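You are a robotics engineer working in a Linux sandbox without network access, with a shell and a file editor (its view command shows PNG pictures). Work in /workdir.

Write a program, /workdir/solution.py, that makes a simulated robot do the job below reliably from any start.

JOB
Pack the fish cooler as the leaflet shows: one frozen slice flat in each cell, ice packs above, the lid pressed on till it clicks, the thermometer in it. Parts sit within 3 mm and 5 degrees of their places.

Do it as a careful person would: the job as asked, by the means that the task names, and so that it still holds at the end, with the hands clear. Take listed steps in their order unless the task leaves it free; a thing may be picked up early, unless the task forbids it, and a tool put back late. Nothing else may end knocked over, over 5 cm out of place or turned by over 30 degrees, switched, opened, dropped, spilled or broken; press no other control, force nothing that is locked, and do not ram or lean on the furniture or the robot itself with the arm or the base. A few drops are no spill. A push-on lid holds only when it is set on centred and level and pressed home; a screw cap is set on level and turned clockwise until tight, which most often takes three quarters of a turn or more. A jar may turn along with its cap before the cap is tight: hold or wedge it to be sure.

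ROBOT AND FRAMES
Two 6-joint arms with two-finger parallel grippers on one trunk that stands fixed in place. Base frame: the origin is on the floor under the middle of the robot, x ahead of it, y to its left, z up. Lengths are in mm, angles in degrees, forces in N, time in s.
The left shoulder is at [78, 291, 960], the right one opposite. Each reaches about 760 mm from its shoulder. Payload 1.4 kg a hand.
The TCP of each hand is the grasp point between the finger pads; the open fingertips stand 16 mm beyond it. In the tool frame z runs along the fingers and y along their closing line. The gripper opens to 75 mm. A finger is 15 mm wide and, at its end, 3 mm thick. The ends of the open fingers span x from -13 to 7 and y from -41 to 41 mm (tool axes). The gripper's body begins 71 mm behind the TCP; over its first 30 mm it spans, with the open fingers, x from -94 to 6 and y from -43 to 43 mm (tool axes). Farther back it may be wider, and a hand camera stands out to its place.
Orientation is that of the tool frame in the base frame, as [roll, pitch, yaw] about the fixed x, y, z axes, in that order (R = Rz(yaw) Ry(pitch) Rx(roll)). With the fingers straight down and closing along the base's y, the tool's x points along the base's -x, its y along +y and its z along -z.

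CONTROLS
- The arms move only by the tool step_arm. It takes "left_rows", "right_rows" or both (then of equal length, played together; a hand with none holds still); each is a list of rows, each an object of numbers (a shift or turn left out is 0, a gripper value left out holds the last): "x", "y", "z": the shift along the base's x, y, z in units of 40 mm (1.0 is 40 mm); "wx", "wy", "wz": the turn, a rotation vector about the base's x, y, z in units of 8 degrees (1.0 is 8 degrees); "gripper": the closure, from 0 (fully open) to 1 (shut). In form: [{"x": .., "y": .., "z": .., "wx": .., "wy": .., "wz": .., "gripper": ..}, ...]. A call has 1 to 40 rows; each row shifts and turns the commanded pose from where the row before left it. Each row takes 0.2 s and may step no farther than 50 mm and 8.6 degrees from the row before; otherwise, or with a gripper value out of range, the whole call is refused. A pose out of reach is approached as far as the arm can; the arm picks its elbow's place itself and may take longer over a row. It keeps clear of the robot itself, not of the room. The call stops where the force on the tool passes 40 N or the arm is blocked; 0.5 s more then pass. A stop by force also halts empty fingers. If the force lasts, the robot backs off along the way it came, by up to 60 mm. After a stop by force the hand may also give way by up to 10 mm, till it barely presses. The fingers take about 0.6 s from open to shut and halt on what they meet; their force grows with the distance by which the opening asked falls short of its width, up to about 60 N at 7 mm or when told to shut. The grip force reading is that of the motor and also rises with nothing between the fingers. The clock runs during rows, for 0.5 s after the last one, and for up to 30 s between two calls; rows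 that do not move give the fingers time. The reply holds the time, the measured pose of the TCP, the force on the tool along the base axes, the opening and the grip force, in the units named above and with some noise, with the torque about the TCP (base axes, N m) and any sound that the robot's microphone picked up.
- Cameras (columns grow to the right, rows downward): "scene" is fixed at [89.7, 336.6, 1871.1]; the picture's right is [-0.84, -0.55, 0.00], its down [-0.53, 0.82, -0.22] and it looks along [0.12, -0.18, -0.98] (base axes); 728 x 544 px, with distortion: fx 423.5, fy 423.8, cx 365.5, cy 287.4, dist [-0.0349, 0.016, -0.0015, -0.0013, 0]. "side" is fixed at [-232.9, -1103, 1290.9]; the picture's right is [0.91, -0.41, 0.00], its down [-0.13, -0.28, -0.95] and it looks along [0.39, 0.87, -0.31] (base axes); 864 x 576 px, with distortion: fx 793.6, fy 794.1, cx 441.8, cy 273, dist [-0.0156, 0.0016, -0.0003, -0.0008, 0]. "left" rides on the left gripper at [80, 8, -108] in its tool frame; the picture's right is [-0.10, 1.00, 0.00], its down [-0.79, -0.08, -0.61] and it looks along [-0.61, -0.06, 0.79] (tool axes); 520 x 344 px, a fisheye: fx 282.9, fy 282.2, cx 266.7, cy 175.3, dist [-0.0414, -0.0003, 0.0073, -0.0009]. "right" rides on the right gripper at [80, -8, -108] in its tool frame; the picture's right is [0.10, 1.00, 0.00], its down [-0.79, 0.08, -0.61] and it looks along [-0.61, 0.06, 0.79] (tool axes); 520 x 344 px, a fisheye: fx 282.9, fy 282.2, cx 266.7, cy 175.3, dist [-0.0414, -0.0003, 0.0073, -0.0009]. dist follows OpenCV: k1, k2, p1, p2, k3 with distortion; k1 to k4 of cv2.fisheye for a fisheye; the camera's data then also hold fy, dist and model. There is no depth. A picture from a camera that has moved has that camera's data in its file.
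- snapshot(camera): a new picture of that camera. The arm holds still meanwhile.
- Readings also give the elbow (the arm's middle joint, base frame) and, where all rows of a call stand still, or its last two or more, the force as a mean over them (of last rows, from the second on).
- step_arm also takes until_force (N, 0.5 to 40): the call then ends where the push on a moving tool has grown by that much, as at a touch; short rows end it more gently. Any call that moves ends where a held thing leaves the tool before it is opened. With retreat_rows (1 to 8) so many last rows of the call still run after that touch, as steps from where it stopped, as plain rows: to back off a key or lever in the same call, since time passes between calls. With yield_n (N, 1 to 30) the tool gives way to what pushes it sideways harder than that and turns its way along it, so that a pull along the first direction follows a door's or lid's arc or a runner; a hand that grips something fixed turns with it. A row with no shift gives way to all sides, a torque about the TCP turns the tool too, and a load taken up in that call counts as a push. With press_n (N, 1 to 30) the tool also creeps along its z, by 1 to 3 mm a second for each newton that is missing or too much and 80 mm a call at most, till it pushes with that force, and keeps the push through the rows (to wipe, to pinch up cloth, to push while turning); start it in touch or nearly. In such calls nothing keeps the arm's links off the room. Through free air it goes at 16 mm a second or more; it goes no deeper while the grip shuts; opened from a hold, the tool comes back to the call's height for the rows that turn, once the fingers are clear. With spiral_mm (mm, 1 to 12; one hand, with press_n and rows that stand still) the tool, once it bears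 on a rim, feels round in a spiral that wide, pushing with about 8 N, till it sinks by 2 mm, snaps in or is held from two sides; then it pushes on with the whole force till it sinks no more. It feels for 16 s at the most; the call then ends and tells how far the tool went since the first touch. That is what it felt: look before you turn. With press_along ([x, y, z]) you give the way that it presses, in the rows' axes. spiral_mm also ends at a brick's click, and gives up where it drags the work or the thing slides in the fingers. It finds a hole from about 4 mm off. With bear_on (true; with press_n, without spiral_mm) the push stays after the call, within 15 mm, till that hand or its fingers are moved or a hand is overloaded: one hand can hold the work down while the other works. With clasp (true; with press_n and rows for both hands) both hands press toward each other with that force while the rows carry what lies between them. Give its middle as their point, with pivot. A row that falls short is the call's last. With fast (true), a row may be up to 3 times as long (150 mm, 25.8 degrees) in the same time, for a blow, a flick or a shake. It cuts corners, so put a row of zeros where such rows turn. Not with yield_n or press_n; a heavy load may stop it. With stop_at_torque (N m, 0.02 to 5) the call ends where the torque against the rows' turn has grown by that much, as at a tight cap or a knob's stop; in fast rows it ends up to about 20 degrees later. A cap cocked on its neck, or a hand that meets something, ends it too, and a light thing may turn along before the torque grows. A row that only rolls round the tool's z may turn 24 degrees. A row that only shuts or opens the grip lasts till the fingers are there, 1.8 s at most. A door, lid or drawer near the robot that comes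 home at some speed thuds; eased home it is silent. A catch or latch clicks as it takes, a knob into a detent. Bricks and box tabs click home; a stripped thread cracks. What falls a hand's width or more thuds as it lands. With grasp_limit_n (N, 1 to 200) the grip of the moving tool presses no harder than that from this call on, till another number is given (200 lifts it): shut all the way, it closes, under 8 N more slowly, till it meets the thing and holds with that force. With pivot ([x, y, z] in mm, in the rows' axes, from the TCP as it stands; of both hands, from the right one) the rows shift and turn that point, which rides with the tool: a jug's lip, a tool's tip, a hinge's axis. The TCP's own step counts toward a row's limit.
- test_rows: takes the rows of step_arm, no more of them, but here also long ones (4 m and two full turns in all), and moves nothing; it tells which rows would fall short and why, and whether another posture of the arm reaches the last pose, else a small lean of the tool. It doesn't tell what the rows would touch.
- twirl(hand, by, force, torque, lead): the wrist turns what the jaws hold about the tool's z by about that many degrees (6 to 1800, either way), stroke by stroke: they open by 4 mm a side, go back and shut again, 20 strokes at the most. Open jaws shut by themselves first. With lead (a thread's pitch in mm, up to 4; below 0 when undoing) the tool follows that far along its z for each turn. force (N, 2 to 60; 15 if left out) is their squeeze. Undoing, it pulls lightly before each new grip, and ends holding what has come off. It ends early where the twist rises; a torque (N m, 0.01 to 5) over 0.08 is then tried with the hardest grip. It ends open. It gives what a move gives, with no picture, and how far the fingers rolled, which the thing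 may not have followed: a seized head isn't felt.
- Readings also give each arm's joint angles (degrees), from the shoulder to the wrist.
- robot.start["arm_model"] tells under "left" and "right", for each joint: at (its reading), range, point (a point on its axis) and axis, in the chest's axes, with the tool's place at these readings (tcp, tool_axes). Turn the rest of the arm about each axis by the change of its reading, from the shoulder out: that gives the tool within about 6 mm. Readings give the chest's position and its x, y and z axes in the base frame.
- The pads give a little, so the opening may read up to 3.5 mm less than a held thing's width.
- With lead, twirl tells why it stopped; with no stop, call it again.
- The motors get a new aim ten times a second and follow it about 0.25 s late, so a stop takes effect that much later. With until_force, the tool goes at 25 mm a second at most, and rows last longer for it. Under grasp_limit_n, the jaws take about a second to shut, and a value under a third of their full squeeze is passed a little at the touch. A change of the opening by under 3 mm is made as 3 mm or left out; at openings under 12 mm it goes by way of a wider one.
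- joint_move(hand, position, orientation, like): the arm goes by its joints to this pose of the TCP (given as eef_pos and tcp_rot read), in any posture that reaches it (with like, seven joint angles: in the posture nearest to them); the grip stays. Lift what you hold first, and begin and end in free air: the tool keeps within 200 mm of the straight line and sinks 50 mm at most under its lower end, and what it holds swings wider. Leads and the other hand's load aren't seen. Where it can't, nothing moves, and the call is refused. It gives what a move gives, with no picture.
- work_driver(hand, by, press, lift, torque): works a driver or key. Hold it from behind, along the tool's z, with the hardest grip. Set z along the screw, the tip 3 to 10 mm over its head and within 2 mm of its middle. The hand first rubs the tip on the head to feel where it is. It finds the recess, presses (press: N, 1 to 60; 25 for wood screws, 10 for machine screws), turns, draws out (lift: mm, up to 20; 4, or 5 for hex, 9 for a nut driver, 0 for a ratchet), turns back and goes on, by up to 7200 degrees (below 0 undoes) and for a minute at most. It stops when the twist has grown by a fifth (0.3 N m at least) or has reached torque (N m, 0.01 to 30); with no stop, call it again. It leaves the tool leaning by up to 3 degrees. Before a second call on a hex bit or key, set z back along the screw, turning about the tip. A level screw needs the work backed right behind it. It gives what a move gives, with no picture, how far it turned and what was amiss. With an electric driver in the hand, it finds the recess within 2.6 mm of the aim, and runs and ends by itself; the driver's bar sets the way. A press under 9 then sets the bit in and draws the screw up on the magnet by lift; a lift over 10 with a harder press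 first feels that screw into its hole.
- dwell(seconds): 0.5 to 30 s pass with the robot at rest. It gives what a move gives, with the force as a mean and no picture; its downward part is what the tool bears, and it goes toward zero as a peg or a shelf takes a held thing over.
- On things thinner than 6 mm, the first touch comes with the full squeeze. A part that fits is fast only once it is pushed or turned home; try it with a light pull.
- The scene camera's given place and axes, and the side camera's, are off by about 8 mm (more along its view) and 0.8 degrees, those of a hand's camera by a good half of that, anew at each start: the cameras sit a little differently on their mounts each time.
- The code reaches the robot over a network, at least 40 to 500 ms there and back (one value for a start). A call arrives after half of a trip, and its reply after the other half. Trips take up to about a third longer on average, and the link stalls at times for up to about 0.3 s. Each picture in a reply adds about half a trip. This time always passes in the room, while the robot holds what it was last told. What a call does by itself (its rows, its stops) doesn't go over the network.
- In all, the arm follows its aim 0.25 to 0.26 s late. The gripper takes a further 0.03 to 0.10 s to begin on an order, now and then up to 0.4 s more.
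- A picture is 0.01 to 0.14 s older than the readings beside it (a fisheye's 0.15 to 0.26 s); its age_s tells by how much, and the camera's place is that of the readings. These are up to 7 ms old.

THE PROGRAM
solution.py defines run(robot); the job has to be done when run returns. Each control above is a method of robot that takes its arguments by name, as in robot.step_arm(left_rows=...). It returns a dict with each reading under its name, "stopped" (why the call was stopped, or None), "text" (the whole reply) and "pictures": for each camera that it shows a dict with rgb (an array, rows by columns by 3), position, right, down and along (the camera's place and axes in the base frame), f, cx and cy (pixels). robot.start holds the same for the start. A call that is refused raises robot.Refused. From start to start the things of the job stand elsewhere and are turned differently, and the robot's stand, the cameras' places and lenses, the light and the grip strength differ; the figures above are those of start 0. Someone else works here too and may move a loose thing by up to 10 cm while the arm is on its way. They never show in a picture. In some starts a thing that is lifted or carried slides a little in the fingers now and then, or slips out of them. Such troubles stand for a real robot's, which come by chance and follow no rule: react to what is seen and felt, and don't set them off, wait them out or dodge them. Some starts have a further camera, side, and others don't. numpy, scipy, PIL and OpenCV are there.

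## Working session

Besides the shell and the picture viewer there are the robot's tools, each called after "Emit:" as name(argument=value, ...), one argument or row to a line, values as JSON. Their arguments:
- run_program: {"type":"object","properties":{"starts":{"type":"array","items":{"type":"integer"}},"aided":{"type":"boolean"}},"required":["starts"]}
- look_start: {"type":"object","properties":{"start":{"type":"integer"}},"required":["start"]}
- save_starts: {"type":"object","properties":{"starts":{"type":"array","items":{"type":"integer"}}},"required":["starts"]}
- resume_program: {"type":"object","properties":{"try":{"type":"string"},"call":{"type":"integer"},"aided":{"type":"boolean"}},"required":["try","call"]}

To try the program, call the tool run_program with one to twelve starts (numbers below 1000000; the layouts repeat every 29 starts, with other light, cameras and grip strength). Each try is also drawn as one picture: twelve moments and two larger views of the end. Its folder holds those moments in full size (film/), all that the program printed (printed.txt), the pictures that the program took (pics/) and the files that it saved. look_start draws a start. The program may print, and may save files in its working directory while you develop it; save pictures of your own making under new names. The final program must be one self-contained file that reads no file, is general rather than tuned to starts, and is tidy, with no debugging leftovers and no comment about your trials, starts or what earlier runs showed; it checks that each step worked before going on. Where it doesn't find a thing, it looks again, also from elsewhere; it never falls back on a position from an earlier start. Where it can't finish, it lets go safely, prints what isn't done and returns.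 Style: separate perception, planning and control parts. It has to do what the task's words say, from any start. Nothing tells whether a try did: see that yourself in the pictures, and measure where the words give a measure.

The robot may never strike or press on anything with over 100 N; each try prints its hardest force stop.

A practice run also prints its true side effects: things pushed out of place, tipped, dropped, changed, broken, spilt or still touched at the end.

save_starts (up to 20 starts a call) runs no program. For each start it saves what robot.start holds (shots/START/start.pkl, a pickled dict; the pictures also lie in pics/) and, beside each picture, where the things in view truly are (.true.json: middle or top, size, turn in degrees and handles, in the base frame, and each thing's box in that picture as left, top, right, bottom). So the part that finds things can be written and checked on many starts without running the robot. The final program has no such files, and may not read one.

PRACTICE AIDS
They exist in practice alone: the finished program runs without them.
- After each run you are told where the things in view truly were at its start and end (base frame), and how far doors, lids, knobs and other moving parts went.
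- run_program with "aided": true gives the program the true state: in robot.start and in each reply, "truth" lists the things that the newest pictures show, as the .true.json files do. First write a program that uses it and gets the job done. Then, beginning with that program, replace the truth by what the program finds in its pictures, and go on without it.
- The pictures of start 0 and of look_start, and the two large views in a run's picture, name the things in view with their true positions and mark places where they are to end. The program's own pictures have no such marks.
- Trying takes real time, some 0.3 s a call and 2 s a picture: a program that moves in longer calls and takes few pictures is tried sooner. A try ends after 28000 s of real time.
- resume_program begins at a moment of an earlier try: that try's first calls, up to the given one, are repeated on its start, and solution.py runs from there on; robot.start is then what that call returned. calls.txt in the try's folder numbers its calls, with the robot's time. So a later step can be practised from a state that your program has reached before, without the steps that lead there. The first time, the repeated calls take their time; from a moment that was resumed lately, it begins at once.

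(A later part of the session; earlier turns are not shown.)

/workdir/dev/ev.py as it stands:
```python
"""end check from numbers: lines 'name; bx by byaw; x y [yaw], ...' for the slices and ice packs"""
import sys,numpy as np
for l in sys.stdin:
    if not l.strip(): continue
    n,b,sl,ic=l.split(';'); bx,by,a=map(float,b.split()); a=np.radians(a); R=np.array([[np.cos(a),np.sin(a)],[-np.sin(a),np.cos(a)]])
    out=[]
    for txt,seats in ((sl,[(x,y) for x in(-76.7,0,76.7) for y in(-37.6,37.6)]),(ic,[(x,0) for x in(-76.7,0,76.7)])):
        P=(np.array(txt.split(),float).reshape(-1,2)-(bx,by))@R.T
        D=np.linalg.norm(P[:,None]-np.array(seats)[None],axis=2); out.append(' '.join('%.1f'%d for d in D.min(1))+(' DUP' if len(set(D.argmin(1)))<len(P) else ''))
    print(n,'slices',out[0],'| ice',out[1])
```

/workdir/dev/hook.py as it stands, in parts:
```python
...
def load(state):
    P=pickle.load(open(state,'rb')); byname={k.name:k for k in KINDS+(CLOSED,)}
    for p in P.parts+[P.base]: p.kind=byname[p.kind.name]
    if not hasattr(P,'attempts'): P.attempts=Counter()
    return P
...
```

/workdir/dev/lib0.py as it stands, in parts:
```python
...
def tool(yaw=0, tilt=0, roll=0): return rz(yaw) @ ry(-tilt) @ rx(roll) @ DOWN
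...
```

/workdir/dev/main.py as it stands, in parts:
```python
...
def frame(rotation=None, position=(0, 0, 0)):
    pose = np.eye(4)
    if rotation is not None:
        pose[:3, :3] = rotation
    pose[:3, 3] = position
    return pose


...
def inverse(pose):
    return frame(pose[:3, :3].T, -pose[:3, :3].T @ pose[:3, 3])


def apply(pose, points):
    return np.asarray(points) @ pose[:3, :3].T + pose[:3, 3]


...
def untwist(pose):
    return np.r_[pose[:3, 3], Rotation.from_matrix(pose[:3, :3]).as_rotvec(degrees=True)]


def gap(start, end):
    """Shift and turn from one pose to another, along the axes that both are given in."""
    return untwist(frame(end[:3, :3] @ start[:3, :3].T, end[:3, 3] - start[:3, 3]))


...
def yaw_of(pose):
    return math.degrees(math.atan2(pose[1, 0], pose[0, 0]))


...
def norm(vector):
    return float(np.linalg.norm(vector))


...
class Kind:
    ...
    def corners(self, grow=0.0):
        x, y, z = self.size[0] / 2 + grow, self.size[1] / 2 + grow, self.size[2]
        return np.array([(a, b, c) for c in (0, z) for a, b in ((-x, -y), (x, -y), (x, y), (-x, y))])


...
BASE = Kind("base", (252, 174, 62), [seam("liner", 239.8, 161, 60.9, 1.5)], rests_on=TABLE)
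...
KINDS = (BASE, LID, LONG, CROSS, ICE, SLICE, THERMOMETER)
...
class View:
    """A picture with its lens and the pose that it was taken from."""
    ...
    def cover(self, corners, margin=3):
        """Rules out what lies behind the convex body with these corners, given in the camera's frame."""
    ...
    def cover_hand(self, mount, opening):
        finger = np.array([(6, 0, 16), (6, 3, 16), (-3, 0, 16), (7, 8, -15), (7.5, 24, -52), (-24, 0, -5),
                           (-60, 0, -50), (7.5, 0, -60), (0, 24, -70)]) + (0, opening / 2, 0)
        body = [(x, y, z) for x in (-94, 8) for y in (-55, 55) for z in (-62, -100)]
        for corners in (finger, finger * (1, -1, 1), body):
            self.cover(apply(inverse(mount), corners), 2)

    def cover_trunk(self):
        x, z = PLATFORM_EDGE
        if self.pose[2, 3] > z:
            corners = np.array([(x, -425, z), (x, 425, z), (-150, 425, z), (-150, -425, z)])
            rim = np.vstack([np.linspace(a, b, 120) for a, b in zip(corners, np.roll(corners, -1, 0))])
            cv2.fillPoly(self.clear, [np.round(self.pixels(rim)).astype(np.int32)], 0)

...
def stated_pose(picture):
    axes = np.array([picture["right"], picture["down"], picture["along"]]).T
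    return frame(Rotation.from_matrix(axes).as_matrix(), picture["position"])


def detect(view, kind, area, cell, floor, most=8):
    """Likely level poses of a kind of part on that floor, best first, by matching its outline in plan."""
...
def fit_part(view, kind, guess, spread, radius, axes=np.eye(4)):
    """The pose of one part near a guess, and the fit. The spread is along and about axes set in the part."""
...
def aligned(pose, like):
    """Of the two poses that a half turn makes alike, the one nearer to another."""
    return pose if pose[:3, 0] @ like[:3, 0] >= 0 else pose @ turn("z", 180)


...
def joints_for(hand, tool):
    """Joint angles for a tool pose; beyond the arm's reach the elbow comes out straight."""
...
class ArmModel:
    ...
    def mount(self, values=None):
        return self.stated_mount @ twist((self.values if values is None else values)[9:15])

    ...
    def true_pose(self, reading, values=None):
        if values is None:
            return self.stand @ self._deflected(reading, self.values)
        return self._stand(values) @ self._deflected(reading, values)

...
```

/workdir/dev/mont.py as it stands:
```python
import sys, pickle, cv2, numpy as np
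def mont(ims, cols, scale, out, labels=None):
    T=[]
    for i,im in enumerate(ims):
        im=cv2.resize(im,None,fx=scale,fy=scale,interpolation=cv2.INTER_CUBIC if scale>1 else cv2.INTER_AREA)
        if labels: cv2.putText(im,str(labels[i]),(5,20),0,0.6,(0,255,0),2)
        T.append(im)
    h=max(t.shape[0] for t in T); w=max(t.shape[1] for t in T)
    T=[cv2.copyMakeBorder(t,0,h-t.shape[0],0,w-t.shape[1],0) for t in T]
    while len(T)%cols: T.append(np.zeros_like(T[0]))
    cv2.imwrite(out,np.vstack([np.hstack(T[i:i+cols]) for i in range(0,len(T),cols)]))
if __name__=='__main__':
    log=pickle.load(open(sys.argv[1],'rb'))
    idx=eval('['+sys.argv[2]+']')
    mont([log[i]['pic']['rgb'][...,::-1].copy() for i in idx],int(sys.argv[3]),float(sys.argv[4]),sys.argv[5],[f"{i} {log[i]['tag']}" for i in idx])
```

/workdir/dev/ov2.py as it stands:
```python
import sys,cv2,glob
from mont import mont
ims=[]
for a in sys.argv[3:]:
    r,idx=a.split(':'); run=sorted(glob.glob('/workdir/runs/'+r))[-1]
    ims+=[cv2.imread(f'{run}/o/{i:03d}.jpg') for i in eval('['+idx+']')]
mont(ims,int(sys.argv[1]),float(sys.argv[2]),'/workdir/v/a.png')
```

```bash
cd /workdir/dev; python3 ev.py <<EOF
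1000; 458 105 -91; 496 104 422 183 417 30 499 180 419 106 493 29; 461 182 455 28 458 106
1012; 495 76.5 -89; 533 77 532 155 456 152 455 75 533 0 458 0; 495 77 492 153 497 -1
1017; 484 117.5 -78; 504 200 447 111 430 184 537 52 520 127 462 35; 482 119 498 44 469 192
1028; 475 67 -94; 518 142 433 -7 441 145 512 65 437 69 507 -11; 476 67 469 -9
EOF
ls ../runs/044_start1028 ../runs/044_start1028/film; ls ../runs/044_start1028/pics | tail -30
```

```text
1000 slices 0.5 0.7 2.3 2.3 1.4 1.8 | ice 1.7 1.7 1.0
1012 slices 0.4 1.4 0.5 2.5 1.0 1.1 | ice 0.5 1.7 1.0
1017 slices 0.9 1.3 1.5 1.7 1.9 1.2 | ice 2.5 2.5 1.1
1028 slices 1.1 0.9 2.2 0.8 0.8 1.1 | ice 1.0 0.8
../runs/044_start1028:
calls.txt
film
film.png
pics
printed.txt
solution.py

../runs/044_start1028/film:
00_0s.png
01_43s.png
02_93s.png
03_155s.png
04_239s.png
05_332s.png
06_508s.png
07_663s.png
08_819s.png
09_1011s.png
10_1181s.png
11_1387s.png
864_left.json
864_left.png
888_right.json
888_right.png
891_right.json
891_right.png
895_right.json
895_right.png
911_right.json
911_right.png
933_left.json
933_left.png
938_left.json
938_left.png
950_left.json
950_left.png
954_left.json
954_left.png
979_right.json
979_right.png
981_right.json
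981_right.png
986_left.json
986_left.png
988_left.json
988_left.png
991_left.json
991_left.png
995_left.json
995_left.png
```

View /workdir/runs/044_start1028/film.png

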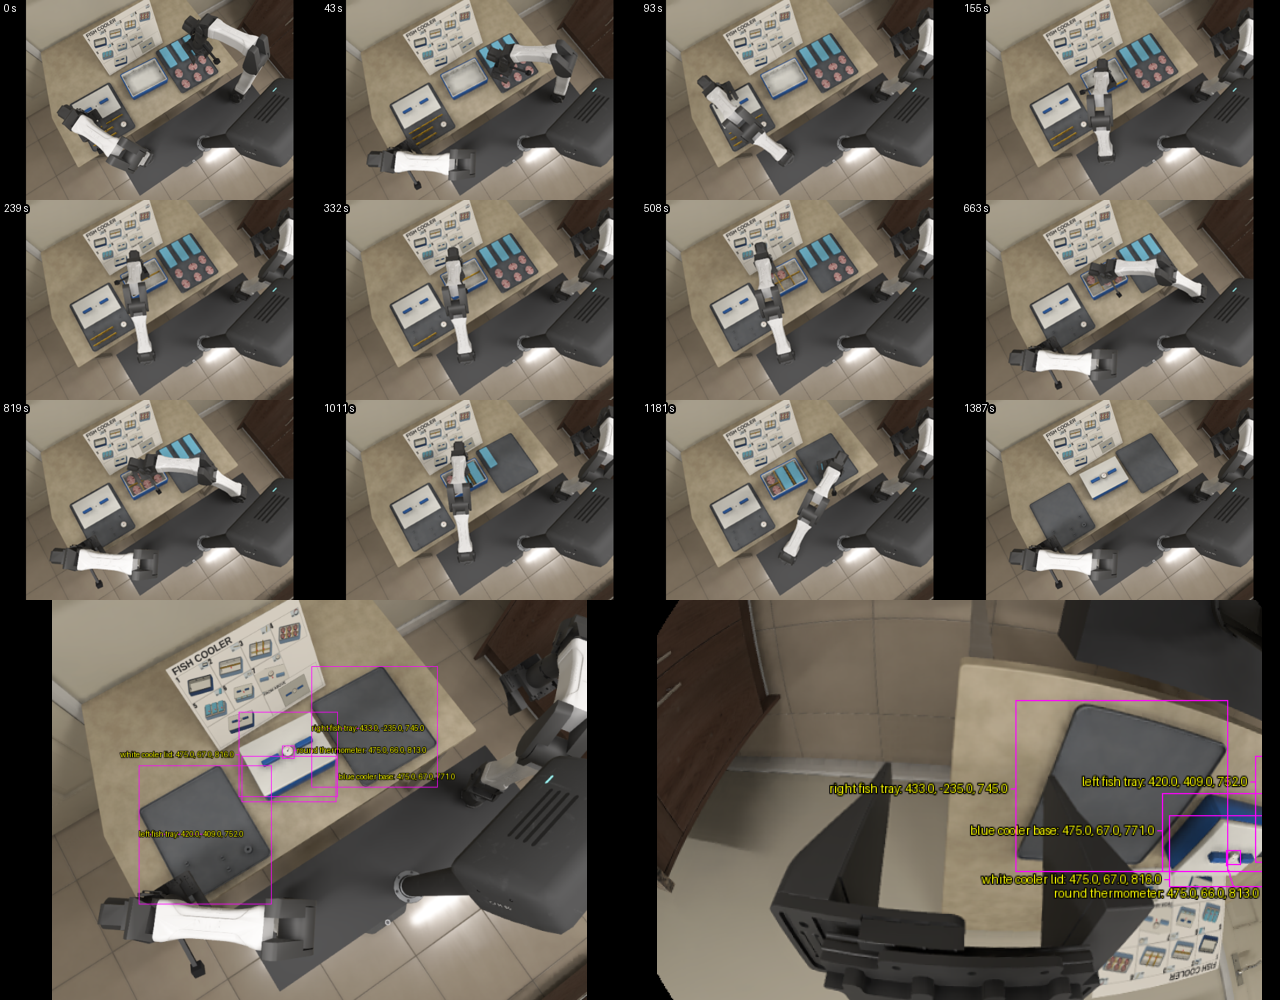

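```bash
cd /workdir/dev; cat st1.py; python3 st1.py '04[23]*' | cut -c1-220 | tail -30; grep -h SEAT ../runs/043_start105/log.txt | cut -c1-200 | tail -30
```

```text
import sys,glob,re,numpy as np
np.set_printoptions(precision=2,suppress=True,linewidth=200)
F={'slice':[],'ice':[]}; first={'slice':[],'ice':[]}; nsl={'slice':0,'ice':0}
runs=[r for a in sys.argv[1:] for r in sorted(glob.glob('../runs/'+a))]
for r in runs:
    last={}; L=open(r+'/log.txt').readlines()
    for l in L:
        m=re.search(r'SEAT (slice|ice)[ a-z]* \[(.*?)\] \[(.*?)\] truth \[(.*?)\]',l)
        if m:
            k=(m[1],m[2]); a=np.array(m[3].split(),float)[[0,1,5]]; t=np.array(m[4].split(),float)[[0,1,3]]
            if k not in last: first[m[1]].append(np.r_[a,t])
            last.setdefault(k,[]).append(np.r_[a,t])
        m=re.search(r'SLIDE (slice|ice)',l)
        if m: nsl[m[1]]+=1
    for k,v in last.items():
        v=[u for u in v if np.allclose(u[3:],v[-1][3:])][-2:]
        F[k[0]].append(min(v,key=lambda u:np.hypot(*u[:2])))
for k in F:
    A=np.array(F[k]); B=np.array(first[k]); d=A[:,:3]-A[:,3:]
    print(k,len(A),'slides',nsl[k],'first meas rms',np.sqrt((B[:,:3]**2).mean(0)),'mean',B[:,:3].mean(0))
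    print('  final meas rms',np.sqrt((A[:,:3]**2).mean(0)),'true rms',np.sqrt((A[:,3:]**2).mean(0)),'diff mean',d.mean(0),'sd',d.std(0))
    print('  meas dist pct',np.percentile(np.hypot(A[:,0],A[:,1]),[50,75,90,97,100]),'true',np.percentile(np.hypot(A[:,3],A[:,4]),[50,75,90,97,100]),'max |true|',abs(A[:,3:]).max(0))
    print('  slope true on meas',[round(float(A[:,i]@A[:,3+i]/(A[:,i]@A[:,i])),2) for i in range(2)])
slice 72 slides 65 first meas rms [1.56 0.93 0.64] mean [ 0.69 -0.12 -0.32]
  final meas rms [0.65 0.63 0.53] true rms [0.76 0.86 0.69] diff mean [0.09 0.06 0.12] sd [0.59 0.5  0.48]
  meas dist pct [0.93 1.07 1.17 1.26 1.34] true [1.   1.43 1.67 1.78 1.99] max |true| [1.7 1.9 1. ]
  slope true on meas [0.77, 1.12]
ice 35 slides 16 first meas rms [0.78 1.19 0.26] mean [-0.11 -0.4  -0.04]
  final meas rms [0.68 0.85 0.27] true rms [1.13 0.92 0.34] diff mean [0.15 0.07 0.02] sd [0.67 0.56 0.29]
  meas dist pct [1.12 1.3  1.44 1.63 1.64] true [1.17 1.85 2.22 2.24 2.39] max |true| [2.  1.8 1. ]
  slope true on meas [1.37, 0.86]
[553/686s]   SEAT slice [  0.  -37.6] [-1.9 -1.6  0.  -0.  -0.   0.1] truth [-2.4 -2.   0.   0. ]
[581/716s]   SEAT slice [  0.  -37.6] [-0.6 -1.1 -0.  -0.  -0.   0.4] truth [-1.4 -1.   0.   0. ]
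[583/718s]   SEAT slice [  0.  -37.6] [-1.  -1.  -0.  -0.   0.   0.1] truth [-1.4 -1.   0.   0. ]
[656/820s]   SEAT slice [ 76.7 -37.6] [ 0.1 -0.6 -0.   0.  -0.   0. ] truth [-1.4 -0.3  0.   0. ]
[739/927s]   SEAT slice [-76.7  37.6] [-0.  -1.5 -0.   0.  -0.  -0.6] truth [ 0.4 -1.7  0.  -1. ]
[741/928s]   SEAT slice [-76.7  37.6] [-0.1 -1.6  0.   0.  -0.  -0.5] truth [ 0.4 -1.7  0.  -1. ]
[743/930s]   SEAT slice [ 0.  37.6] [ 0.6 -1.9 -0.   0.  -0.  -0.6] truth [ 0.4 -2.   0.  -1. ]
[745/931s]   SEAT slice [ 0.  37.6] [ 0.5 -1.7 -0.   0.  -0.  -0.6] truth [ 0.4 -2.   0.  -1. ]
[747/933s]   SEAT slice [76.7 37.6] [-0.3 -0.6 -0.   0.  -0.  -0.1] truth [-1.6 -0.3  0.  -1. ]
[749/934s]   SEAT slice [  0.  -37.6] [-0.6 -1.1  0.  -0.  -0.   0.3] truth [-1.4 -1.   0.  -1. ]
[751/936s]   SEAT slice [  0.  -37.6] [-0.9 -1.2  0.  -0.   0.   0.7] truth [-1.4 -1.   0.  -1. ]
[753/938s]   SEAT slice [ 76.7 -37.6] [-0.  -0.3  0.  -0.   0.   0.4] truth [-1.4  0.7  0.  -1. ]
[755/940s]   SEAT slice [-76.7 -37.6] [-0.3 -0.7  0.   0.   0.   0.3] truth [-0.4 -0.7  0.   0. ]
[779/966s]   SEAT slice [-76.7  37.6] [-0.1 -1.5 -0.   0.  -0.  -0.6] truth [ 0.4 -1.7  0.  -1. ]
[781/968s]   SEAT slice [-76.7  37.6] [-0.1 -1.4  0.  -0.   0.  -0.7] truth [ 0.4 -1.7  0.  -1. ]
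[804/993s]   SEAT slice [-76.7  37.6] [-0.2 -1.1  0.  -0.   0.  -0.3] truth [ 0.4 -1.7  0.  -1. ]
[829/1020s]   SEAT slice [ 0.  37.6] [-0.3 -1.5 -0.   0.  -0.  -0.5] truth [-0.6 -2.   0.  -1. ]
[831/1021s]   SEAT slice [ 0.  37.6] [-0.4 -1.6  0.  -0.  -0.  -0.5] truth [-0.6 -2.   0.  -1. ]
[857/1049s]   SEAT slice [ 0.  37.6] [-0.6 -1.2 -0.   0.  -0.  -0.3] truth [-0.6 -1.   0.  -1. ]
[859/1051s]   SEAT slice [ 0.  37.6] [-0.7 -1.2 -0.  -0.  -0.  -0.2] truth [-0.6 -1.   0.  -1. ]
[947/1143s]   SEAT ice pack [-76.7   0. ] [-0.5  1.1  0.  -0.  -0.  -0.1] truth [-1.   1.3  0.  -1. ]
[949/1144s]   SEAT ice pack [-76.7   0. ] [-0.7  1.1  0.  -0.  -0.  -0.2] truth [-1.   1.3  0.  -1. ]
[1024/1236s]   SEAT ice pack [0. 0.] [-0.7  1.3  0.   0.  -0.1 -0.2] truth [-2.  1.  0.  0.]
[1026/1238s]   SEAT ice pack [0. 0.] [-0.6  1.3  0.  -0.  -0.  -0.3] truth [-2.  1.  0.  0.]
[1109/1339s]   SEAT ice pack [-76.7   0. ] [-0.7  1.1  0.  -0.  -0.1 -0.1] truth [-1.   0.3  0.  -1. ]
[1111/1341s]   SEAT ice pack [-76.7   0. ] [-0.7  1.   0.   0.  -0.1 -0.5] truth [-1.   0.3  0.  -1. ]
[1113/1342s]   SEAT ice pack [0. 0.] [-0.5  1.3  0.   0.  -0.  -0.2] truth [-2.  1.  0.  0.]
[1115/1344s]   SEAT ice pack [0. 0.] [-0.3  1.2  0.  -0.  -0.  -0.1] truth [-2.  1.  0.  0.]
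[1117/1345s]   SEAT ice pack [76.7  0. ] [-0.8  0.7  0.  -0.   0.  -0.2] truth [-2.   0.7  0.   0. ]
[1230/1468s]   SEAT thermometer [0. 0.] [ -0.7  -0.7  -0.   -0.   -0.  179. ] truth [ -0.6  -0.8   0.7 -38. ]
```

```bash
cd /workdir/dev; cat hook.py
```

```text
"""Development wrapper: logs calls, fits and overlays; the program itself is main.py."""
import sys, pickle, time, traceback, os, functools, shutil
import main
from main import *
np.set_printoptions(precision=1,suppress=True,linewidth=220)
LOG=None; ST=dict(n=-1,calls=0,view=None,truth=None,img=None,t=0,tag='',depth=0); MOT=[]
class Abort(BaseException): pass
def log(*a): print(f"[{ST['calls']}/{ST['t']:.0f}s]",*a,file=LOG,flush=True)
def p4(T): return '(%.1f %.1f %.1f y%.1f l%.1f)'%(*T[:3,3],yaw_of(T),lean_of(T))
def truths(kind):
    out=[]
    for t in ST['truth'] or []:
        if kind.name in t['name']:
            out.append(level(t['centre'][0],t['centre'][1],t['centre'][2]-kind.size[2]/2,t['yaw']+(90 if kind in(SLICE,ICE) else 0)))
    return out
def flush():
    if ST['img'] is not None:
        cv2.putText(ST['img'],f"{ST['n']} {ST['tag']}",(5,22),0,.7,(0,255,0),2); cv2.imwrite(f"o/{ST['n']:03d}.jpg",ST['img'])
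def wrap(owner,name,after=None,before=None):
    f=getattr(owner,name)
    @functools.wraps(f)
    def g(*a,**k):
        if before: before(*a,**k)
        r=f(*a,**k)
        if after: after(r,*a,**k)
        return r
    setattr(owner,name,g)
def install():
    global LOG
    LOG=open('log.txt','w'); os.makedirs('o',exist_ok=True); os.makedirs('raw',exist_ok=True); shutil.copy(main.__file__,'main_copy.py')
    def snapshot(self,camera):
        flush(); r=self.robot.snapshot(camera=camera); ST['calls']+=1; ST['n']+=1; ST['truth']=r.get('truth'); p=r['pictures'][camera]
        ST['img']=cv2.resize(p['rgb'][...,::-1].copy(),None,fx=1.5,fy=1.5,interpolation=cv2.INTER_CUBIC); ST['rgb']=p['rgb']
        ST['tag']=[f.name for f in traceback.extract_stack() if f.filename.endswith(('main.py','solution.py')) and f.name not in('look','g','look_at','sight_cooler')][-1]
        arm=ST['packer'].arms.get(camera)
        pickle.dump(dict(pic=p,truth=ST['truth'],model=arm and arm.model,load=arm and arm.load and (arm.load.kind.name,arm.load.pose),base=ST['packer'].base and ST['packer'].base.pose,reply={k:v for k,v in self.reply.items() if k not in('pictures','truth','arm_model')}),open(f"raw/{ST['n']:03d}.pkl",'wb'))
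        log('PIC',ST['n'],camera,ST['tag']); return p
    Link.snapshot=snapshot
    def stepped(r,self,hand,rows,**k):
        ST['calls']+=1; q=self.reply; ST['t']=q['time_s']; arm=ST['packer'].arms[hand]
        MOT.append(dict(hand=hand,cmd=arm.command.copy(),read=arm.reading(),true=arm.pose(),F=q[hand+'_force'],M=q[hand+'_ft_torque'],n=len(rows),call=ST['calls'],w=q[hand+'_grip_width'],who=[f.name for f in traceback.extract_stack() if f.name not in('g','nudge','_play','stepped')][-1]))
        extra=[l for l in q['text'].split('\n') if not l.startswith(('left','right','time_s','chest'))]
        extra=[l for l in extra if any(w in l.lower() for w in('sound','click','thud','stop','heard','short','reach'))]
        if r or extra: log('   !!',r,extra)
    wrap(Link,'step',stepped)
    def a_nudge(r,self,*a,**k):
        if 'press' in [f.name for f in traceback.extract_stack()]: log('      p',p4(self.pose()),'lag %.1f'%self.lag(),self.link.reply[self.hand+'_force'])
    wrap(Arm,'nudge',a_nudge)
    f0=main.fit
    def fit(view,shapes,poses_for,*a,**k):
        r=f0(view,shapes,poses_for,*a,**k); ST['fit']=r
        if ST['img'] is not None and view.rgb.shape[:2]==ST['rgb'].shape[:2] and view.fisheye and np.array_equal(view.rgb[::40,::40],ST['rgb'][::40,::40]) and r.matched.sum()>.5*r.in_view.sum():
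            for sh,T in zip(shapes,poses_for(r.values)):
                for ol in sh:
                    u=view.project(apply(T,ol.seen_from(inverse(T)[:3,3])[0]))
                    for x,c in zip(u,view.is_clear(u)):
                        if c: cv2.circle(ST['img'],tuple(np.round(((x+.5)*1.5-.5)*16).astype(int)),12,(0,255,0),-1,cv2.LINE_AA,4)
        return r
    main.fit=fit
    def fs():
        r=ST['fit']; return f"m{r.matched[0]:.0f}/{r.in_view[0]:.0f}/{r.total[0]:.0f} s{r.surprise:.1f}"
    def a_refit(r,view,kind,guess,*a,**k):
        log('   refit',kind.name,fs(),'NONE' if r is None else p4(r)+' d'+str(untwist(inverse(guess)@r)))
    wrap(main,'refit',a_refit)
    wrap(main,'held_pose',lambda r,view,kind,tool,guess: log('   load',fs(),'NONE' if r is None else untwist(inverse(guess)@r)))
    def a_seat(r,view,kind,base,seat,guess):
        tb,tp=truths(BASE),truths(kind); o=''
        if tb and tp:
            S=aligned(tb[0],base.pose)@seat; t=min(tp,key=lambda t:apart(t,S)); o='truth '+str(untwist(inverse(S)@aligned(t,S))[[0,1,2,5]])
        log('  SEAT',kind.name,seat[:2,3],None if r is None else untwist(r),o)
    wrap(main,'seat_offset',a_seat)
    wrap(Calibration,'add',lambda r,self,*a: log('   cal',r,f"{ST['fit'].matched.sum():.0f}/{ST['fit'].in_view.sum():.0f} s{ST['fit'].surprise:.1f}"))
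    wrap(Packer,'calibrate',lambda r,self,h: log('CAL',h,self.models[h].values*np.r_[[1]*6,[10]*3,[1]*9,10,10]))
    wrap(Packer,'find_parts',lambda r,self: log('PARTS',' '.join(p.kind.name[:3]+str(np.r_[p.pose[:2,3],yaw_of(p.pose)].round().astype(int)) for p in [self.base]+self.parts)))
    mv=lambda m,*a,**k: log('MOVE',None if m is None else f'{m.part.kind.name} {m.hand} tilt {m.grasp.tilt} cost {m.cost:.1f} {p4(m.part.pose)} -> {p4(m.goal)} seat {m.seat}')
    wrap(main,'next_move',mv); wrap(main,'cooler_move',mv)
    def b_calls(*a,**k): ST['c0']=ST['calls']
    wrap(Arm,'drag',lambda r,self,c: log('   drag',ST['calls']-ST['c0'],'want',gap(ST['p0'],c@ST['p0'])[[0,1,5]],'got',gap(ST['p0'],self.pose())[[0,1,2,5]]),lambda self,c: ST.update(c0=ST['calls'],p0=self.pose()))
    for nm in ('settle','lower'):
        wrap(Arm,nm,lambda r,self,t,*a,nm=nm,**k: log('  ',nm,ST['calls']-ST['c0'],self.error(t),'lag %.1f'%self.lag(),self.link.reply[self.hand+'_force'] if nm!='settle' else ''),b_calls)
    wrap(Arm,'grip',lambda r,self,o,f=None: log('   grip %.0f'%o,'->',self.opening(),self.link.reply[self.hand+'_finger_force']))
    wrap(Arm,'press',lambda r,self,d: log('   PRESS',d,'clicks',self.link.clicks,p4(ST['p0']),'->',p4(self.pose())),lambda self,d: ST.update(p0=self.pose()))
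    def a_ends(r,*a):
        if r is None or abs(r)>.5: log("   ends",r)
    wrap(main,'ends_offset',a_ends)
    wrap(Packer,'level_out',lambda r,self,arm,g: log('   LEVEL %.1f'%r))
    wrap(Arm,'ease',lambda r,self: log('   ease',p4(self.pose()),'lag %.1f'%self.lag()) if self.load else None)
    wrap(Packer,'slide',before=lambda self,st,i: log('SLIDE',st.kind.name,i))
    def init(self,*a):
        Exception.__init__(self,*a); log('SETBACK',*a); ST['sb']=ST.get('sb',0)+1
        if ST['sb']>ST.get('max_sb',8): raise Abort()
    Setback.__init__=init
    def save(self,*a,**k):
        link=self.link; robot,reply=link.robot,link.reply; link.robot=None
        pickle.dump(self,open(f"state_{ST['calls']}.pkl",'wb')); link.robot=robot; log('STATE',ST['calls'],a[0].kind.name if a else '')
    for nm in ('advance','slide_cooler'):
        if hasattr(Packer,nm): wrap(Packer,nm,before=save)
def load(state):
    P=pickle.load(open(state,'rb')); byname={k.name:k for k in KINDS+(CLOSED,)}
    for p in P.parts+[P.base]: p.kind=byname[p.kind.name]
    if not hasattr(P,'attempts'): P.attempts=Counter()
    return P
def go(robot,job,state=None):
    install(); t0=time.process_time()
    if state:
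        P=load(state); P.link.robot=robot; ST['calls']=int(state.split('_')[-1][:-4])
    else: P=Packer(robot)
    ST['packer']=P
    try: job(P)
    except Abort: print('ABORTED after too many setbacks')
    except Exception: log(traceback.format_exc()); print(traceback.format_exc()[-400:])
    flush(); pickle.dump(MOT,open('mot.pkl','wb')); log('END cpu %.0f'%(time.process_time()-t0))
```

```bash
cd /workdir/dev; grep -n "PIC.*calibrate" ../runs/043_start105/log.txt | head -8; python3 - <<EOF
import pickle,cv2,numpy as np,sys
sys.path.insert(0,'.')
from main import *
import glob
tiles=[]
for n in range(2,10):
    d=pickle.load(open(f'../runs/043_start215/raw/{n:03d}.pkl','rb'))
    tiles.append(d['pic']['rgb'][...,::-1])
t=[cv2.resize(x,None,fx=1.3,fy=1.3,interpolation=cv2.INTER_CUBIC) for x in tiles[2:6]]
cv2.imwrite('/workdir/v/a.png',np.vstack([np.hstack(t[:2]),np.hstack(t[2:])]))
EOF
```

```text
4:[8/25s] PIC 2 right calibrate
6:[10/30s] PIC 3 right calibrate
8:[12/36s] PIC 4 right calibrate
10:[14/42s] PIC 5 right calibrate
12:[16/45s] PIC 6 right calibrate
14:[18/49s] PIC 7 right calibrate
16:[20/51s] PIC 8 right calibrate
19:[23/61s] PIC 9 left calibrate
```

View /workdir/v/a.png

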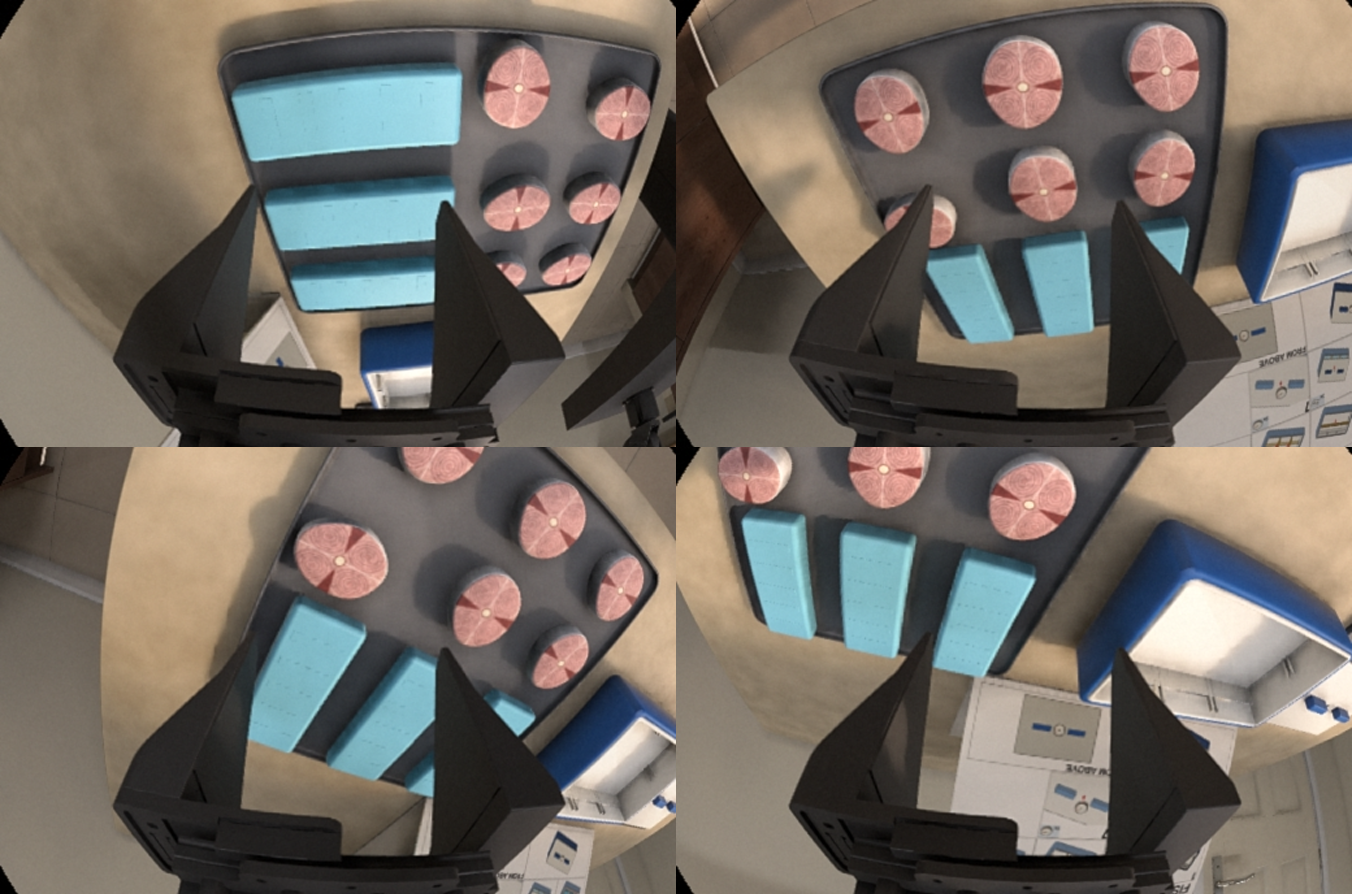

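```bash
cd /workdir/dev; export OMP_NUM_THREADS=1 OPENBLAS_NUM_THREADS=1; grep -n -A22 "PIC 50 " ../runs/043_start213/log.txt | cut -c1-170; python3 ov2.py 2 0.85 043_start213:49,50,51,52
```

```text
256:[353/566s] PIC 50 right place
257-[353/566s]    load m33/33/48 s0.5 [-0.5 -0.  -0.2 -0.   0.8 -0.1]
258-[353/566s]    refit base m5/117/182 s0.8 NONE
259-[353/566s]    refit base m50/106/182 s1.0 NONE
260-[353/566s] SETBACK the cooler is not where it was
261-[355/569s] PIC 51 right place
262-[355/569s]    load m33/33/48 s0.3 [-0.4 -0.1 -0.3 -0.   0.2 -0. ]
263-[355/569s]    refit base m63/145/182 s2.3 NONE
264-[355/569s]    refit base m78/134/182 s1.5 NONE
265-[355/569s] SETBACK the cooler is not where it was
266-[357/571s] PIC 52 right place
267-[357/571s]    load m34/34/48 s0.3 [-0.3 -0.  -0.2 -0.   0.1 -0. ]
268-[357/571s]    refit base m154/154/182 s0.8 (404.7 161.7 740.0 y89.8 l0.2) d[-1.9 -1.1 -0.3  0.1  0.2 -0.3]
269-[360/576s]    lower 2 [ 0.6  1.3  5.   0.3 -0.4  0.2] lag -5.9 [4.2, 4.2, -0.8]
270-[362/578s]    settle 2 [-0.8 -0.6 -0.7 -0.2  0.2 -0. ] lag -6.6 
271-[363/578s] PIC 53 right place
272-[363/578s]    load m34/34/48 s0.4 [-0.4 -0.1 -0.2 -0.   0.4  0.1]
273-[363/578s]    refit base m128/128/182 s1.4 (403.2 163.6 741.3 y90.0 l0.1) d[ 2.   1.5  1.3  0.1 -0.1  0.2]
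274-[370/587s]    settle 7 [ 0.  -0.8 -1.  -0.2  0.  -0.1] lag 0.4 
275-[378/597s]    lower 8 [ 0.2 -0.   3.5  0.2 -0.1 -0.1] lag 0.2 [-0.3, -0.2, 0.0]
276-[382/602s]    settle 4 [-0.2 -0.6 -5.3 -0.1  0.   0. ] lag -1.6 
277-[385/606s]    lower 3 [-1.   0.4 -0.3 -0.  -0.1  0.2] lag 3.0 [4.7, 5.3, -1.1]
278-[386/607s]    grip 54 -> 53.9 0.2
```

View /workdir/v/a.png

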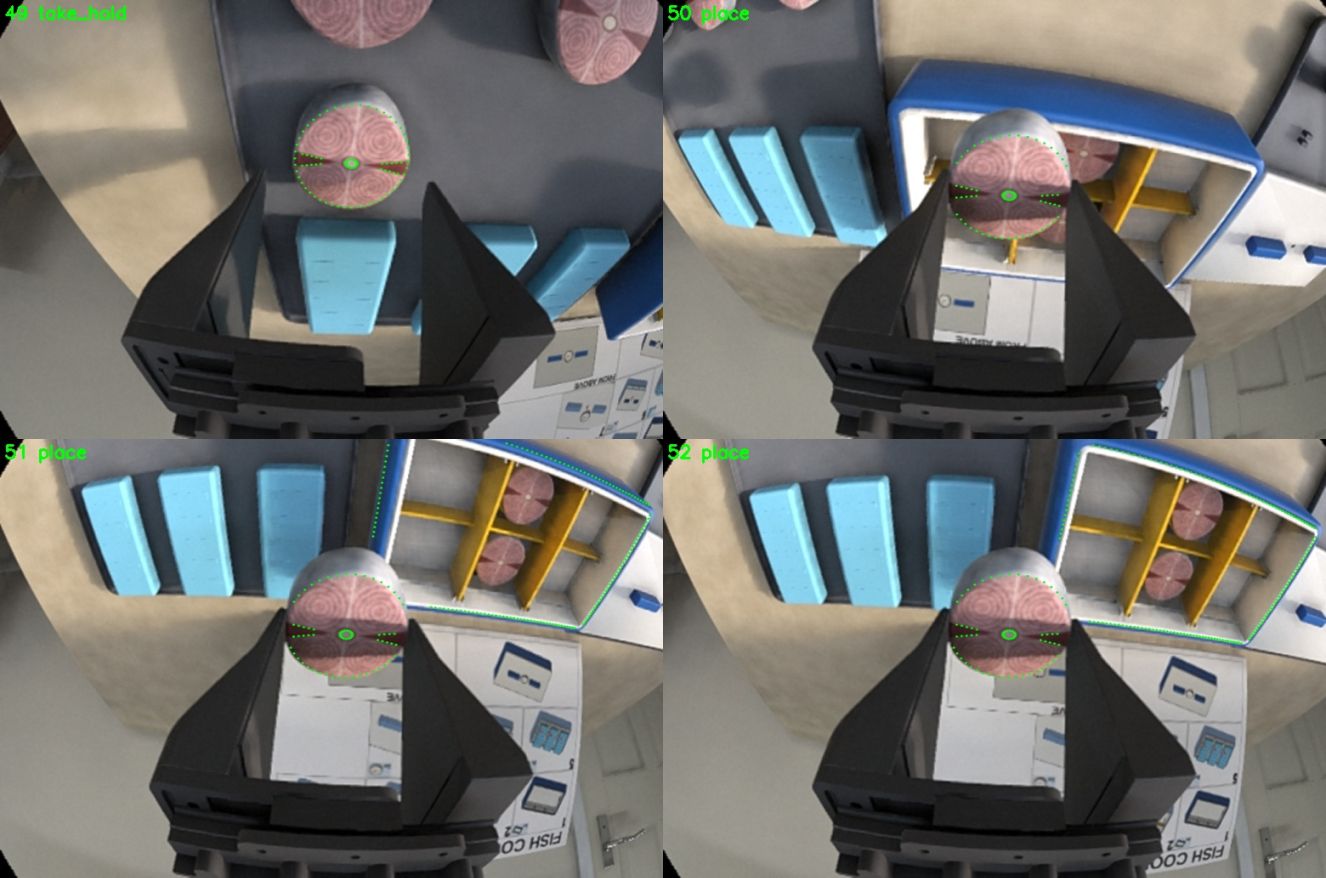

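```bash
cd /workdir/dev; export OMP_NUM_THREADS=1 OPENBLAS_NUM_THREADS=1; cat > z15.py <<EOF
import pickle,glob,sys,numpy as np
from main import *
np.set_printoptions(precision=2,suppress=True,linewidth=200)
rows=[]
for r in sorted(glob.glob('../runs/043*')):
    for f in sorted(glob.glob(r+'/raw/*.pkl')):
        d=pickle.load(open(f,'rb'))
        m=d['model']
        if m is None: continue
        rep=d['reply']; h=m.hand
        R=frame(Rotation.from_euler('xyz',rep[h+'_tcp_rot'],degrees=True).as_matrix(),rep[h+'_eef_pos'])
        S=stated_pose(d['pic'])@inverse(m.stated_mount)
        g=gap(R,S); rows.append((norm(g[:3]),norm(g[3:]),f[8:],d['pic'].get('age_s')))
A=np.array([x[:2] for x in rows]); print(len(A),np.percentile(A,[50,90,97,99,100],axis=0).T)
for x in sorted(rows,key=lambda x:-x[0])[:14]: print('%.2f %.2f %s %s'%x)
for x in rows:
    if 'start213/raw/05' in x[2] and x[2][-5] in '012': print('%.2f %.2f %s %s'%x)
EOF
python3 z15.py
```

```text
787 [[0.58 1.5  2.23 2.44 4.9 ]
 [0.08 0.15 0.22 0.27 1.1 ]]
4.90 1.10 043_start213/raw/050.pkl 0.211
3.17 0.29 043_start217/raw/100.pkl 0.17
2.96 0.26 043_start215/raw/128.pkl 0.237
2.79 0.31 043_start215/raw/017.pkl 0.219
2.68 0.15 043_start217/raw/086.pkl 0.184
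2.62 0.29 043_start215/raw/123.pkl 0.238
2.51 0.06 043_start105/raw/034.pkl 0.184
2.46 0.07 043_start105/raw/150.pkl 0.194
2.44 0.16 043_start105/raw/030.pkl 0.186
2.43 0.18 043_start105/raw/029.pkl 0.193
2.43 0.13 043_start105/raw/021.pkl 0.19
2.42 0.24 043_start215/raw/027.pkl 0.226
2.39 0.23 043_start215/raw/024.pkl 0.212
2.35 0.21 043_start215/raw/025.pkl 0.223
4.90 1.10 043_start213/raw/050.pkl 0.211
1.59 0.23 043_start213/raw/051.pkl 0.217
0.95 0.09 043_start213/raw/052.pkl 0.203
```

```bash
cd /workdir/dev; export OMP_NUM_THREADS=1 OPENBLAS_NUM_THREADS=1; cat > z16.py <<EOF
import pickle,glob,sys,numpy as np
from main import *
np.set_printoptions(precision=1,suppress=True,linewidth=200)
r='../runs/043_start213'
M=pickle.load(open(r+'/mot.pkl','rb'))
for m in M:
    if 349<=m['call']<=362: print(m['call'],m['hand'],m['who'],m['n'],'read',m['read'][:3,3],'cmd-read',gap(m['read'],m['cmd']),'q',joints_for(m['hand'],m['read']),m['F'])
for n in (50,51,52,53):
    d=pickle.load(open(f'{r}/raw/{n:03d}.pkl','rb')); m=d['model']
    S=stated_pose(d['pic'])@inverse(m.stated_mount); print(n,S[:3,3],joints_for('right',S),d['base'][:3,3],yaw_of(d['base']),d['reply']['right_joint angles'],[ (t['centre'],t['yaw']) for t in d['truth'] if 'base' in t['name']])
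EOF
python3 z16.py; sed -n '350,358p' ../runs/043_start213/calls.txt | cut -c1-200
```

```text
349 right grip 1 read [ 332.8 -193.   776.8] cmd-read [-1.9 -0.8 -0.9  0.2  0.2  0.2] q [ 20.7  16.5 123.9  21.8   6.2  29.8] [0.9, 0.3, 0.0]
350 right grip 3 read [ 332.8 -193.   776.8] cmd-read [-1.9 -0.8 -0.9  0.2  0.2  0.2] q [ 20.7  16.5 123.9  21.8   6.2  29.8] [1.7, -1.0, -0.5]
351 right _follow 8 read [ 330.6 -195.9  822.2] cmd-read [ 2.   0.6  2.1  0.2 -0.4  0.1] q [ 20.3   8.2 120.2  34.5   6.1  29.5] [-0.2, -0.8, -1.6]
352 right _follow 16 read [323.8 166.1 912.9] cmd-read [-4.5 -4.7 -9.4 -1.5  0.6  0. ] q [60.2 60.  15.6 90.2 12.5 65.9] [-4.8, -9.0, -1.9]
354 right _follow 8 read [375.1  40.1 955.9] cmd-read [-2.3 -3.1 -2.3 -0.1  0.4  0.4] q [46.7 36.7 47.1 81.7 10.6 52.6] [3.5, 3.2, 1.5]
356 right _follow 2 read [373.3  38.8 954.3] cmd-read [-0.1 -2.  -0.3  0.2 -0.   0.1] q [46.7 36.8 47.2 82.1 10.3 52.2] [5.4, 7.3, 1.8]
358 right _follow 5 read [366.6 121.4 849.9] cmd-read [-0.7 -0.   1.2  0.1 -0.2 -0.1] q [53.4 55.5 38.2 73.6 10.9 59. ] [-1.8, -2.8, -0.9]
359 right lower 2 read [367.6 124.  848.2] cmd-read [-1.4 -1.   0.2  0.2 -0.1  0.1] q [53.5 56.2 37.3 73.6 11.3 59.6] [-1.0, -1.2, -0.2]
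360 right lower 2 read [366.4 122.5 842.5] cmd-read [-0.6  0.4  4.4  0.5 -0.5  0.2] q [53.5 56.1 38.7 72.6 11.1 59.5] [4.2, 4.2, -0.8]
361 right settle 2 read [366.2 122.9 844.9] cmd-read [ 0.1  1.1  6.2  0.7 -0.5  0.2] q [53.6 55.8 38.8 72.6 11.3 59.4] [-5.9, -9.3, -1.4]
362 right settle 2 read [367.8 124.4 848.2] cmd-read [-0.8  0.3  5.1  0.4 -0.3  0.2] q [53.5 55.5 38.6 72.5 11.2 59.3] [1.4, 2.5, -0.1]
50 [321.5 162.8 910.1] [60.2 60.1 15.9 90.9 12.5 65.9] [403.5 163.5 740.4] 90.098312632841 [60.2, 60.0, 0.0, 29.3, 76.5, 102.6, 65.9] [([415.0, 181.0, 771.0], -90.0)]
51 [374.1  39.4 954.9] [46.8 36.6 47.5 81.6 10.6 52.6] [403.5 163.5 740.4] 90.098312632841 [46.7, 36.6, 0.0, 61.0, 67.9, 100.6, 52.6] [([415.0, 181.0, 771.0], -90.0)]
52 [373.1  38.9 953.4] [46.7 36.9 47.3 82.  10.3 52.2] [403.5 163.5 740.4] 90.098312632841 [46.7, 36.8, 0.0, 61.1, 68.2, 100.2, 52.2] [([415.0, 181.0, 771.0], -90.0)]
53 [367.9 124.4 848.4] [53.5 55.5 38.6 72.4 11.1 59.3] [404.7 161.7 740. ] 89.79301394488422 [53.5, 55.5, 0.0, 52.3, 58.7, 101.2, 59.3] [([415.0, 181.0, 771.0], -90.0)]
350 559.0 s step_arm
351 561.4 s step_arm
352 565.6 s step_arm
353 565.9 s snapshot
354 568.7 s step_arm
355 569.0 s snapshot
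356 570.8 s step_arm
357 571.1 s snapshot
358 573.1 s step_arm
```

```bash
cd /workdir/dev; export OMP_NUM_THREADS=1 OPENBLAS_NUM_THREADS=1; cat > z17.py <<EOF
import pickle,glob,sys,re,numpy as np
from main import *
np.set_printoptions(precision=1,suppress=True,linewidth=200)
byname={k.name:k for k in KINDS}
def view_of(d):
    m=d['model']; pic=d['pic']; tool=m.true_pose(stated_pose(pic)@inverse(m.stated_mount))
    v=View(pic,tool@m.mount()); v.cover_hand(m.mount(),d['reply'][m.hand+'_grip_width'])
    if d['load']: v.cover(apply(inverse(m.mount())@d['load'][1],byname[d['load'][0]].corners(1)))
    v.cover_trunk(); return v
if __name__=='__main__':
  for n in (50,51,52):
    d=pickle.load(open(f'../runs/043_start213/raw/{n:03d}.pkl','rb')); v=view_of(d)
    for rad,sp in ((8,(4,4,1.5,.35,.35,2)),(14,(4,4,1.5,.35,.35,2)),(20,(4,4,1.5,.35,.35,2)),(20,(6,6,3,.6,.6,2))):
        p,r=fit_part(v,BASE,d['base'],sp,rad); print(n,rad,r.matched,r.in_view,'%.1f'%r.surprise,untwist(inverse(d['base'])@p))
    x,y=d['base'][:2,3]
    for s,p in detect(v,BASE,(x-130,x+130,y-130,y+130),2,740,3): print('  det %.2f'%s,untwist(inverse(d['base'])@aligned(p,d['base'])))
EOF
python3 z17.py
```

```text
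50 8 [5.] [117.] 0.8 [ 2.9  0.   0.3 -0.  -0.   0. ]
50 14 [5.] [117.] 0.8 [ 2.9  0.   0.4 -0.  -0.   0. ]
50 20 [5.] [117.] 0.8 [ 2.9  0.   0.3 -0.  -0.   0. ]
50 20 [20.] [116.] 1.9 [11.  -0.   0.  -0.   0.  -0.8]
  det 0.54 [ 93.9 -68.2  -0.4   0.1  -0.1  87.9]
51 8 [63.] [145.] 2.3 [-7.2  5.7 -0.4 -0.  -0.1 -0.1]
51 14 [63.] [145.] 2.3 [-7.2  5.7 -0.4 -0.  -0.1 -0.1]
51 20 [63.] [145.] 2.3 [-7.2  5.7 -0.4 -0.  -0.1 -0.1]
51 20 [143.] [143.] 3.1 [-7.7  5.5 -7.   0.5  0.6 -0.2]
  det 0.54 [-22.   18.   -0.3   0.1  -0.1  -0.1]
52 8 [154.] [154.] 0.8 [-1.9 -1.1 -0.3  0.1  0.2 -0.3]
52 14 [154.] [154.] 0.8 [-1.9 -1.1 -0.3  0.1  0.2 -0.3]
52 20 [154.] [154.] 0.8 [-1.9 -1.1 -0.3  0.1  0.2 -0.3]
52 20 [154.] [154.] 0.6 [-1.9 -1.1 -0.3  0.1  0.2 -0.3]
  det 0.88 [-2.   0.  -0.4  0.1 -0.1 -0.1]
```

```bash
cd /workdir/runs; grep -h "SETBACK" 0[2-4]*/log.txt | sed 's/^\[[^]]*\] *//' | sed 's/[0-9.]\+/N/g' | cut -c1-110 | sort | uniq -c | sort -rn | head -40; ls -d 0[2-4]* | wc -l; grep -l "slipped\|left the tool" 0*/log.txt 0*/printed.txt 2>/dev/null | cut -d/ -f1 | sort -u | tr '\n' ' '
```

```text
     16 SETBACK the slice is not under the hand
     12 SETBACK the slice does not lie as expected
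     12 SETBACK the left hand was stopped (stopped in row N (left hand): the held thing left the tool; the commanded p
     12 SETBACK the cross divider is not where it was
      9 SETBACK the fingers do not come down beside the long divider
      9 SETBACK the cross divider does not go down into its place
      7 SETBACK the right hand was stopped (stopped in row N (right hand): the held thing left the tool; the commanded
      7 SETBACK the ice pack is not where it was
      5 SETBACK the long divider is not seen in the fingers
      5 SETBACK the long divider does not go down into its place
      4 SETBACK there is no cross divider within reach
      4 SETBACK the ice pack does not lie as expected
      2 SETBACK the thermometer is not under the hand
      2 SETBACK the long divider does not lie as expected
      2 SETBACK the ice pack is not under the hand
      2 SETBACK the fingers closed to N mm on the slice
      2 SETBACK the cross divider is not seen in the fingers
      2 SETBACK the cooler is not where it was
      1 SETBACK the slice is not where it was
      1 SETBACK the right hand does not see the parts where the fixed camera does
      1 SETBACK the long divider is not where it was
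      1 SETBACK the long divider is not under the hand
      1 SETBACK the lid is not under the hand
      1 SETBACK the lid does not lie as expected
      1 SETBACK the left hand does not get to its place
      1 SETBACK the ice pack's place is out of reach
      1 SETBACK the fingers closed to N mm on the long divider
      1 SETBACK the cross divider is not under the hand
      1 SETBACK the cross divider does not lie as expected
69
015_start0 017_start0 017_start1 018_start0 018_start16 024_start21 024_start31 025_start73 029_start69 029_start73 030_start75 030_start80 030_start85 031_start129 031_start142 031_start144 035_start108 035_start129 042_start136 042_start214 
```

```bash
cd /workdir/runs; for f in $(grep -l "slipped\|left the tool" 0[2-4]*/log.txt); do echo -n "$(dirname $f): "; awk '/MOVE/{k=$3" "$4; for(i=1;i<=NF;i++) if($i=="MOVE") k=$(i+1)} /SETBACK.*(left the tool|slipped)/{printf "%s ", k}' $f; echo; done; echo; for f in 0[2-4]*/log.txt; do s=$(grep -h "SETBACK.*\(does not lie as expected\|cooler is not\)" $f | sed 's/.*SETBACK the //' | cut -d' ' -f1 | tr '\n' ' '); [ -n "$s" ] && echo -n "$(dirname $f | cut -d_ -f2):$s; "; done
```

```text
024_start21: ice 
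024_start31: slice 
025_start73: slice 
029_start69: ice 
029_start73: slice 
030_start75: slice ice 
030_start80: slice slice 
030_start85: ice 
031_start129: slice 
031_start142: slice ice ice 
031_start144: lid 
035_start108: slice 
035_start129: ice 
042_start136: slice 
042_start214: slice 

start38:slice ; start42:ice ; start62:slice ice ; start66:lid ; start68:ice ; start69:cross ; start69:slice ; start73:slice ; start77:slice ; start102:slice slice ; start112:slice ; start117:long long ; start144:slice ; start214:slice ; start105:slice ice ; start206:slice ; start213:cooler cooler ; 
```

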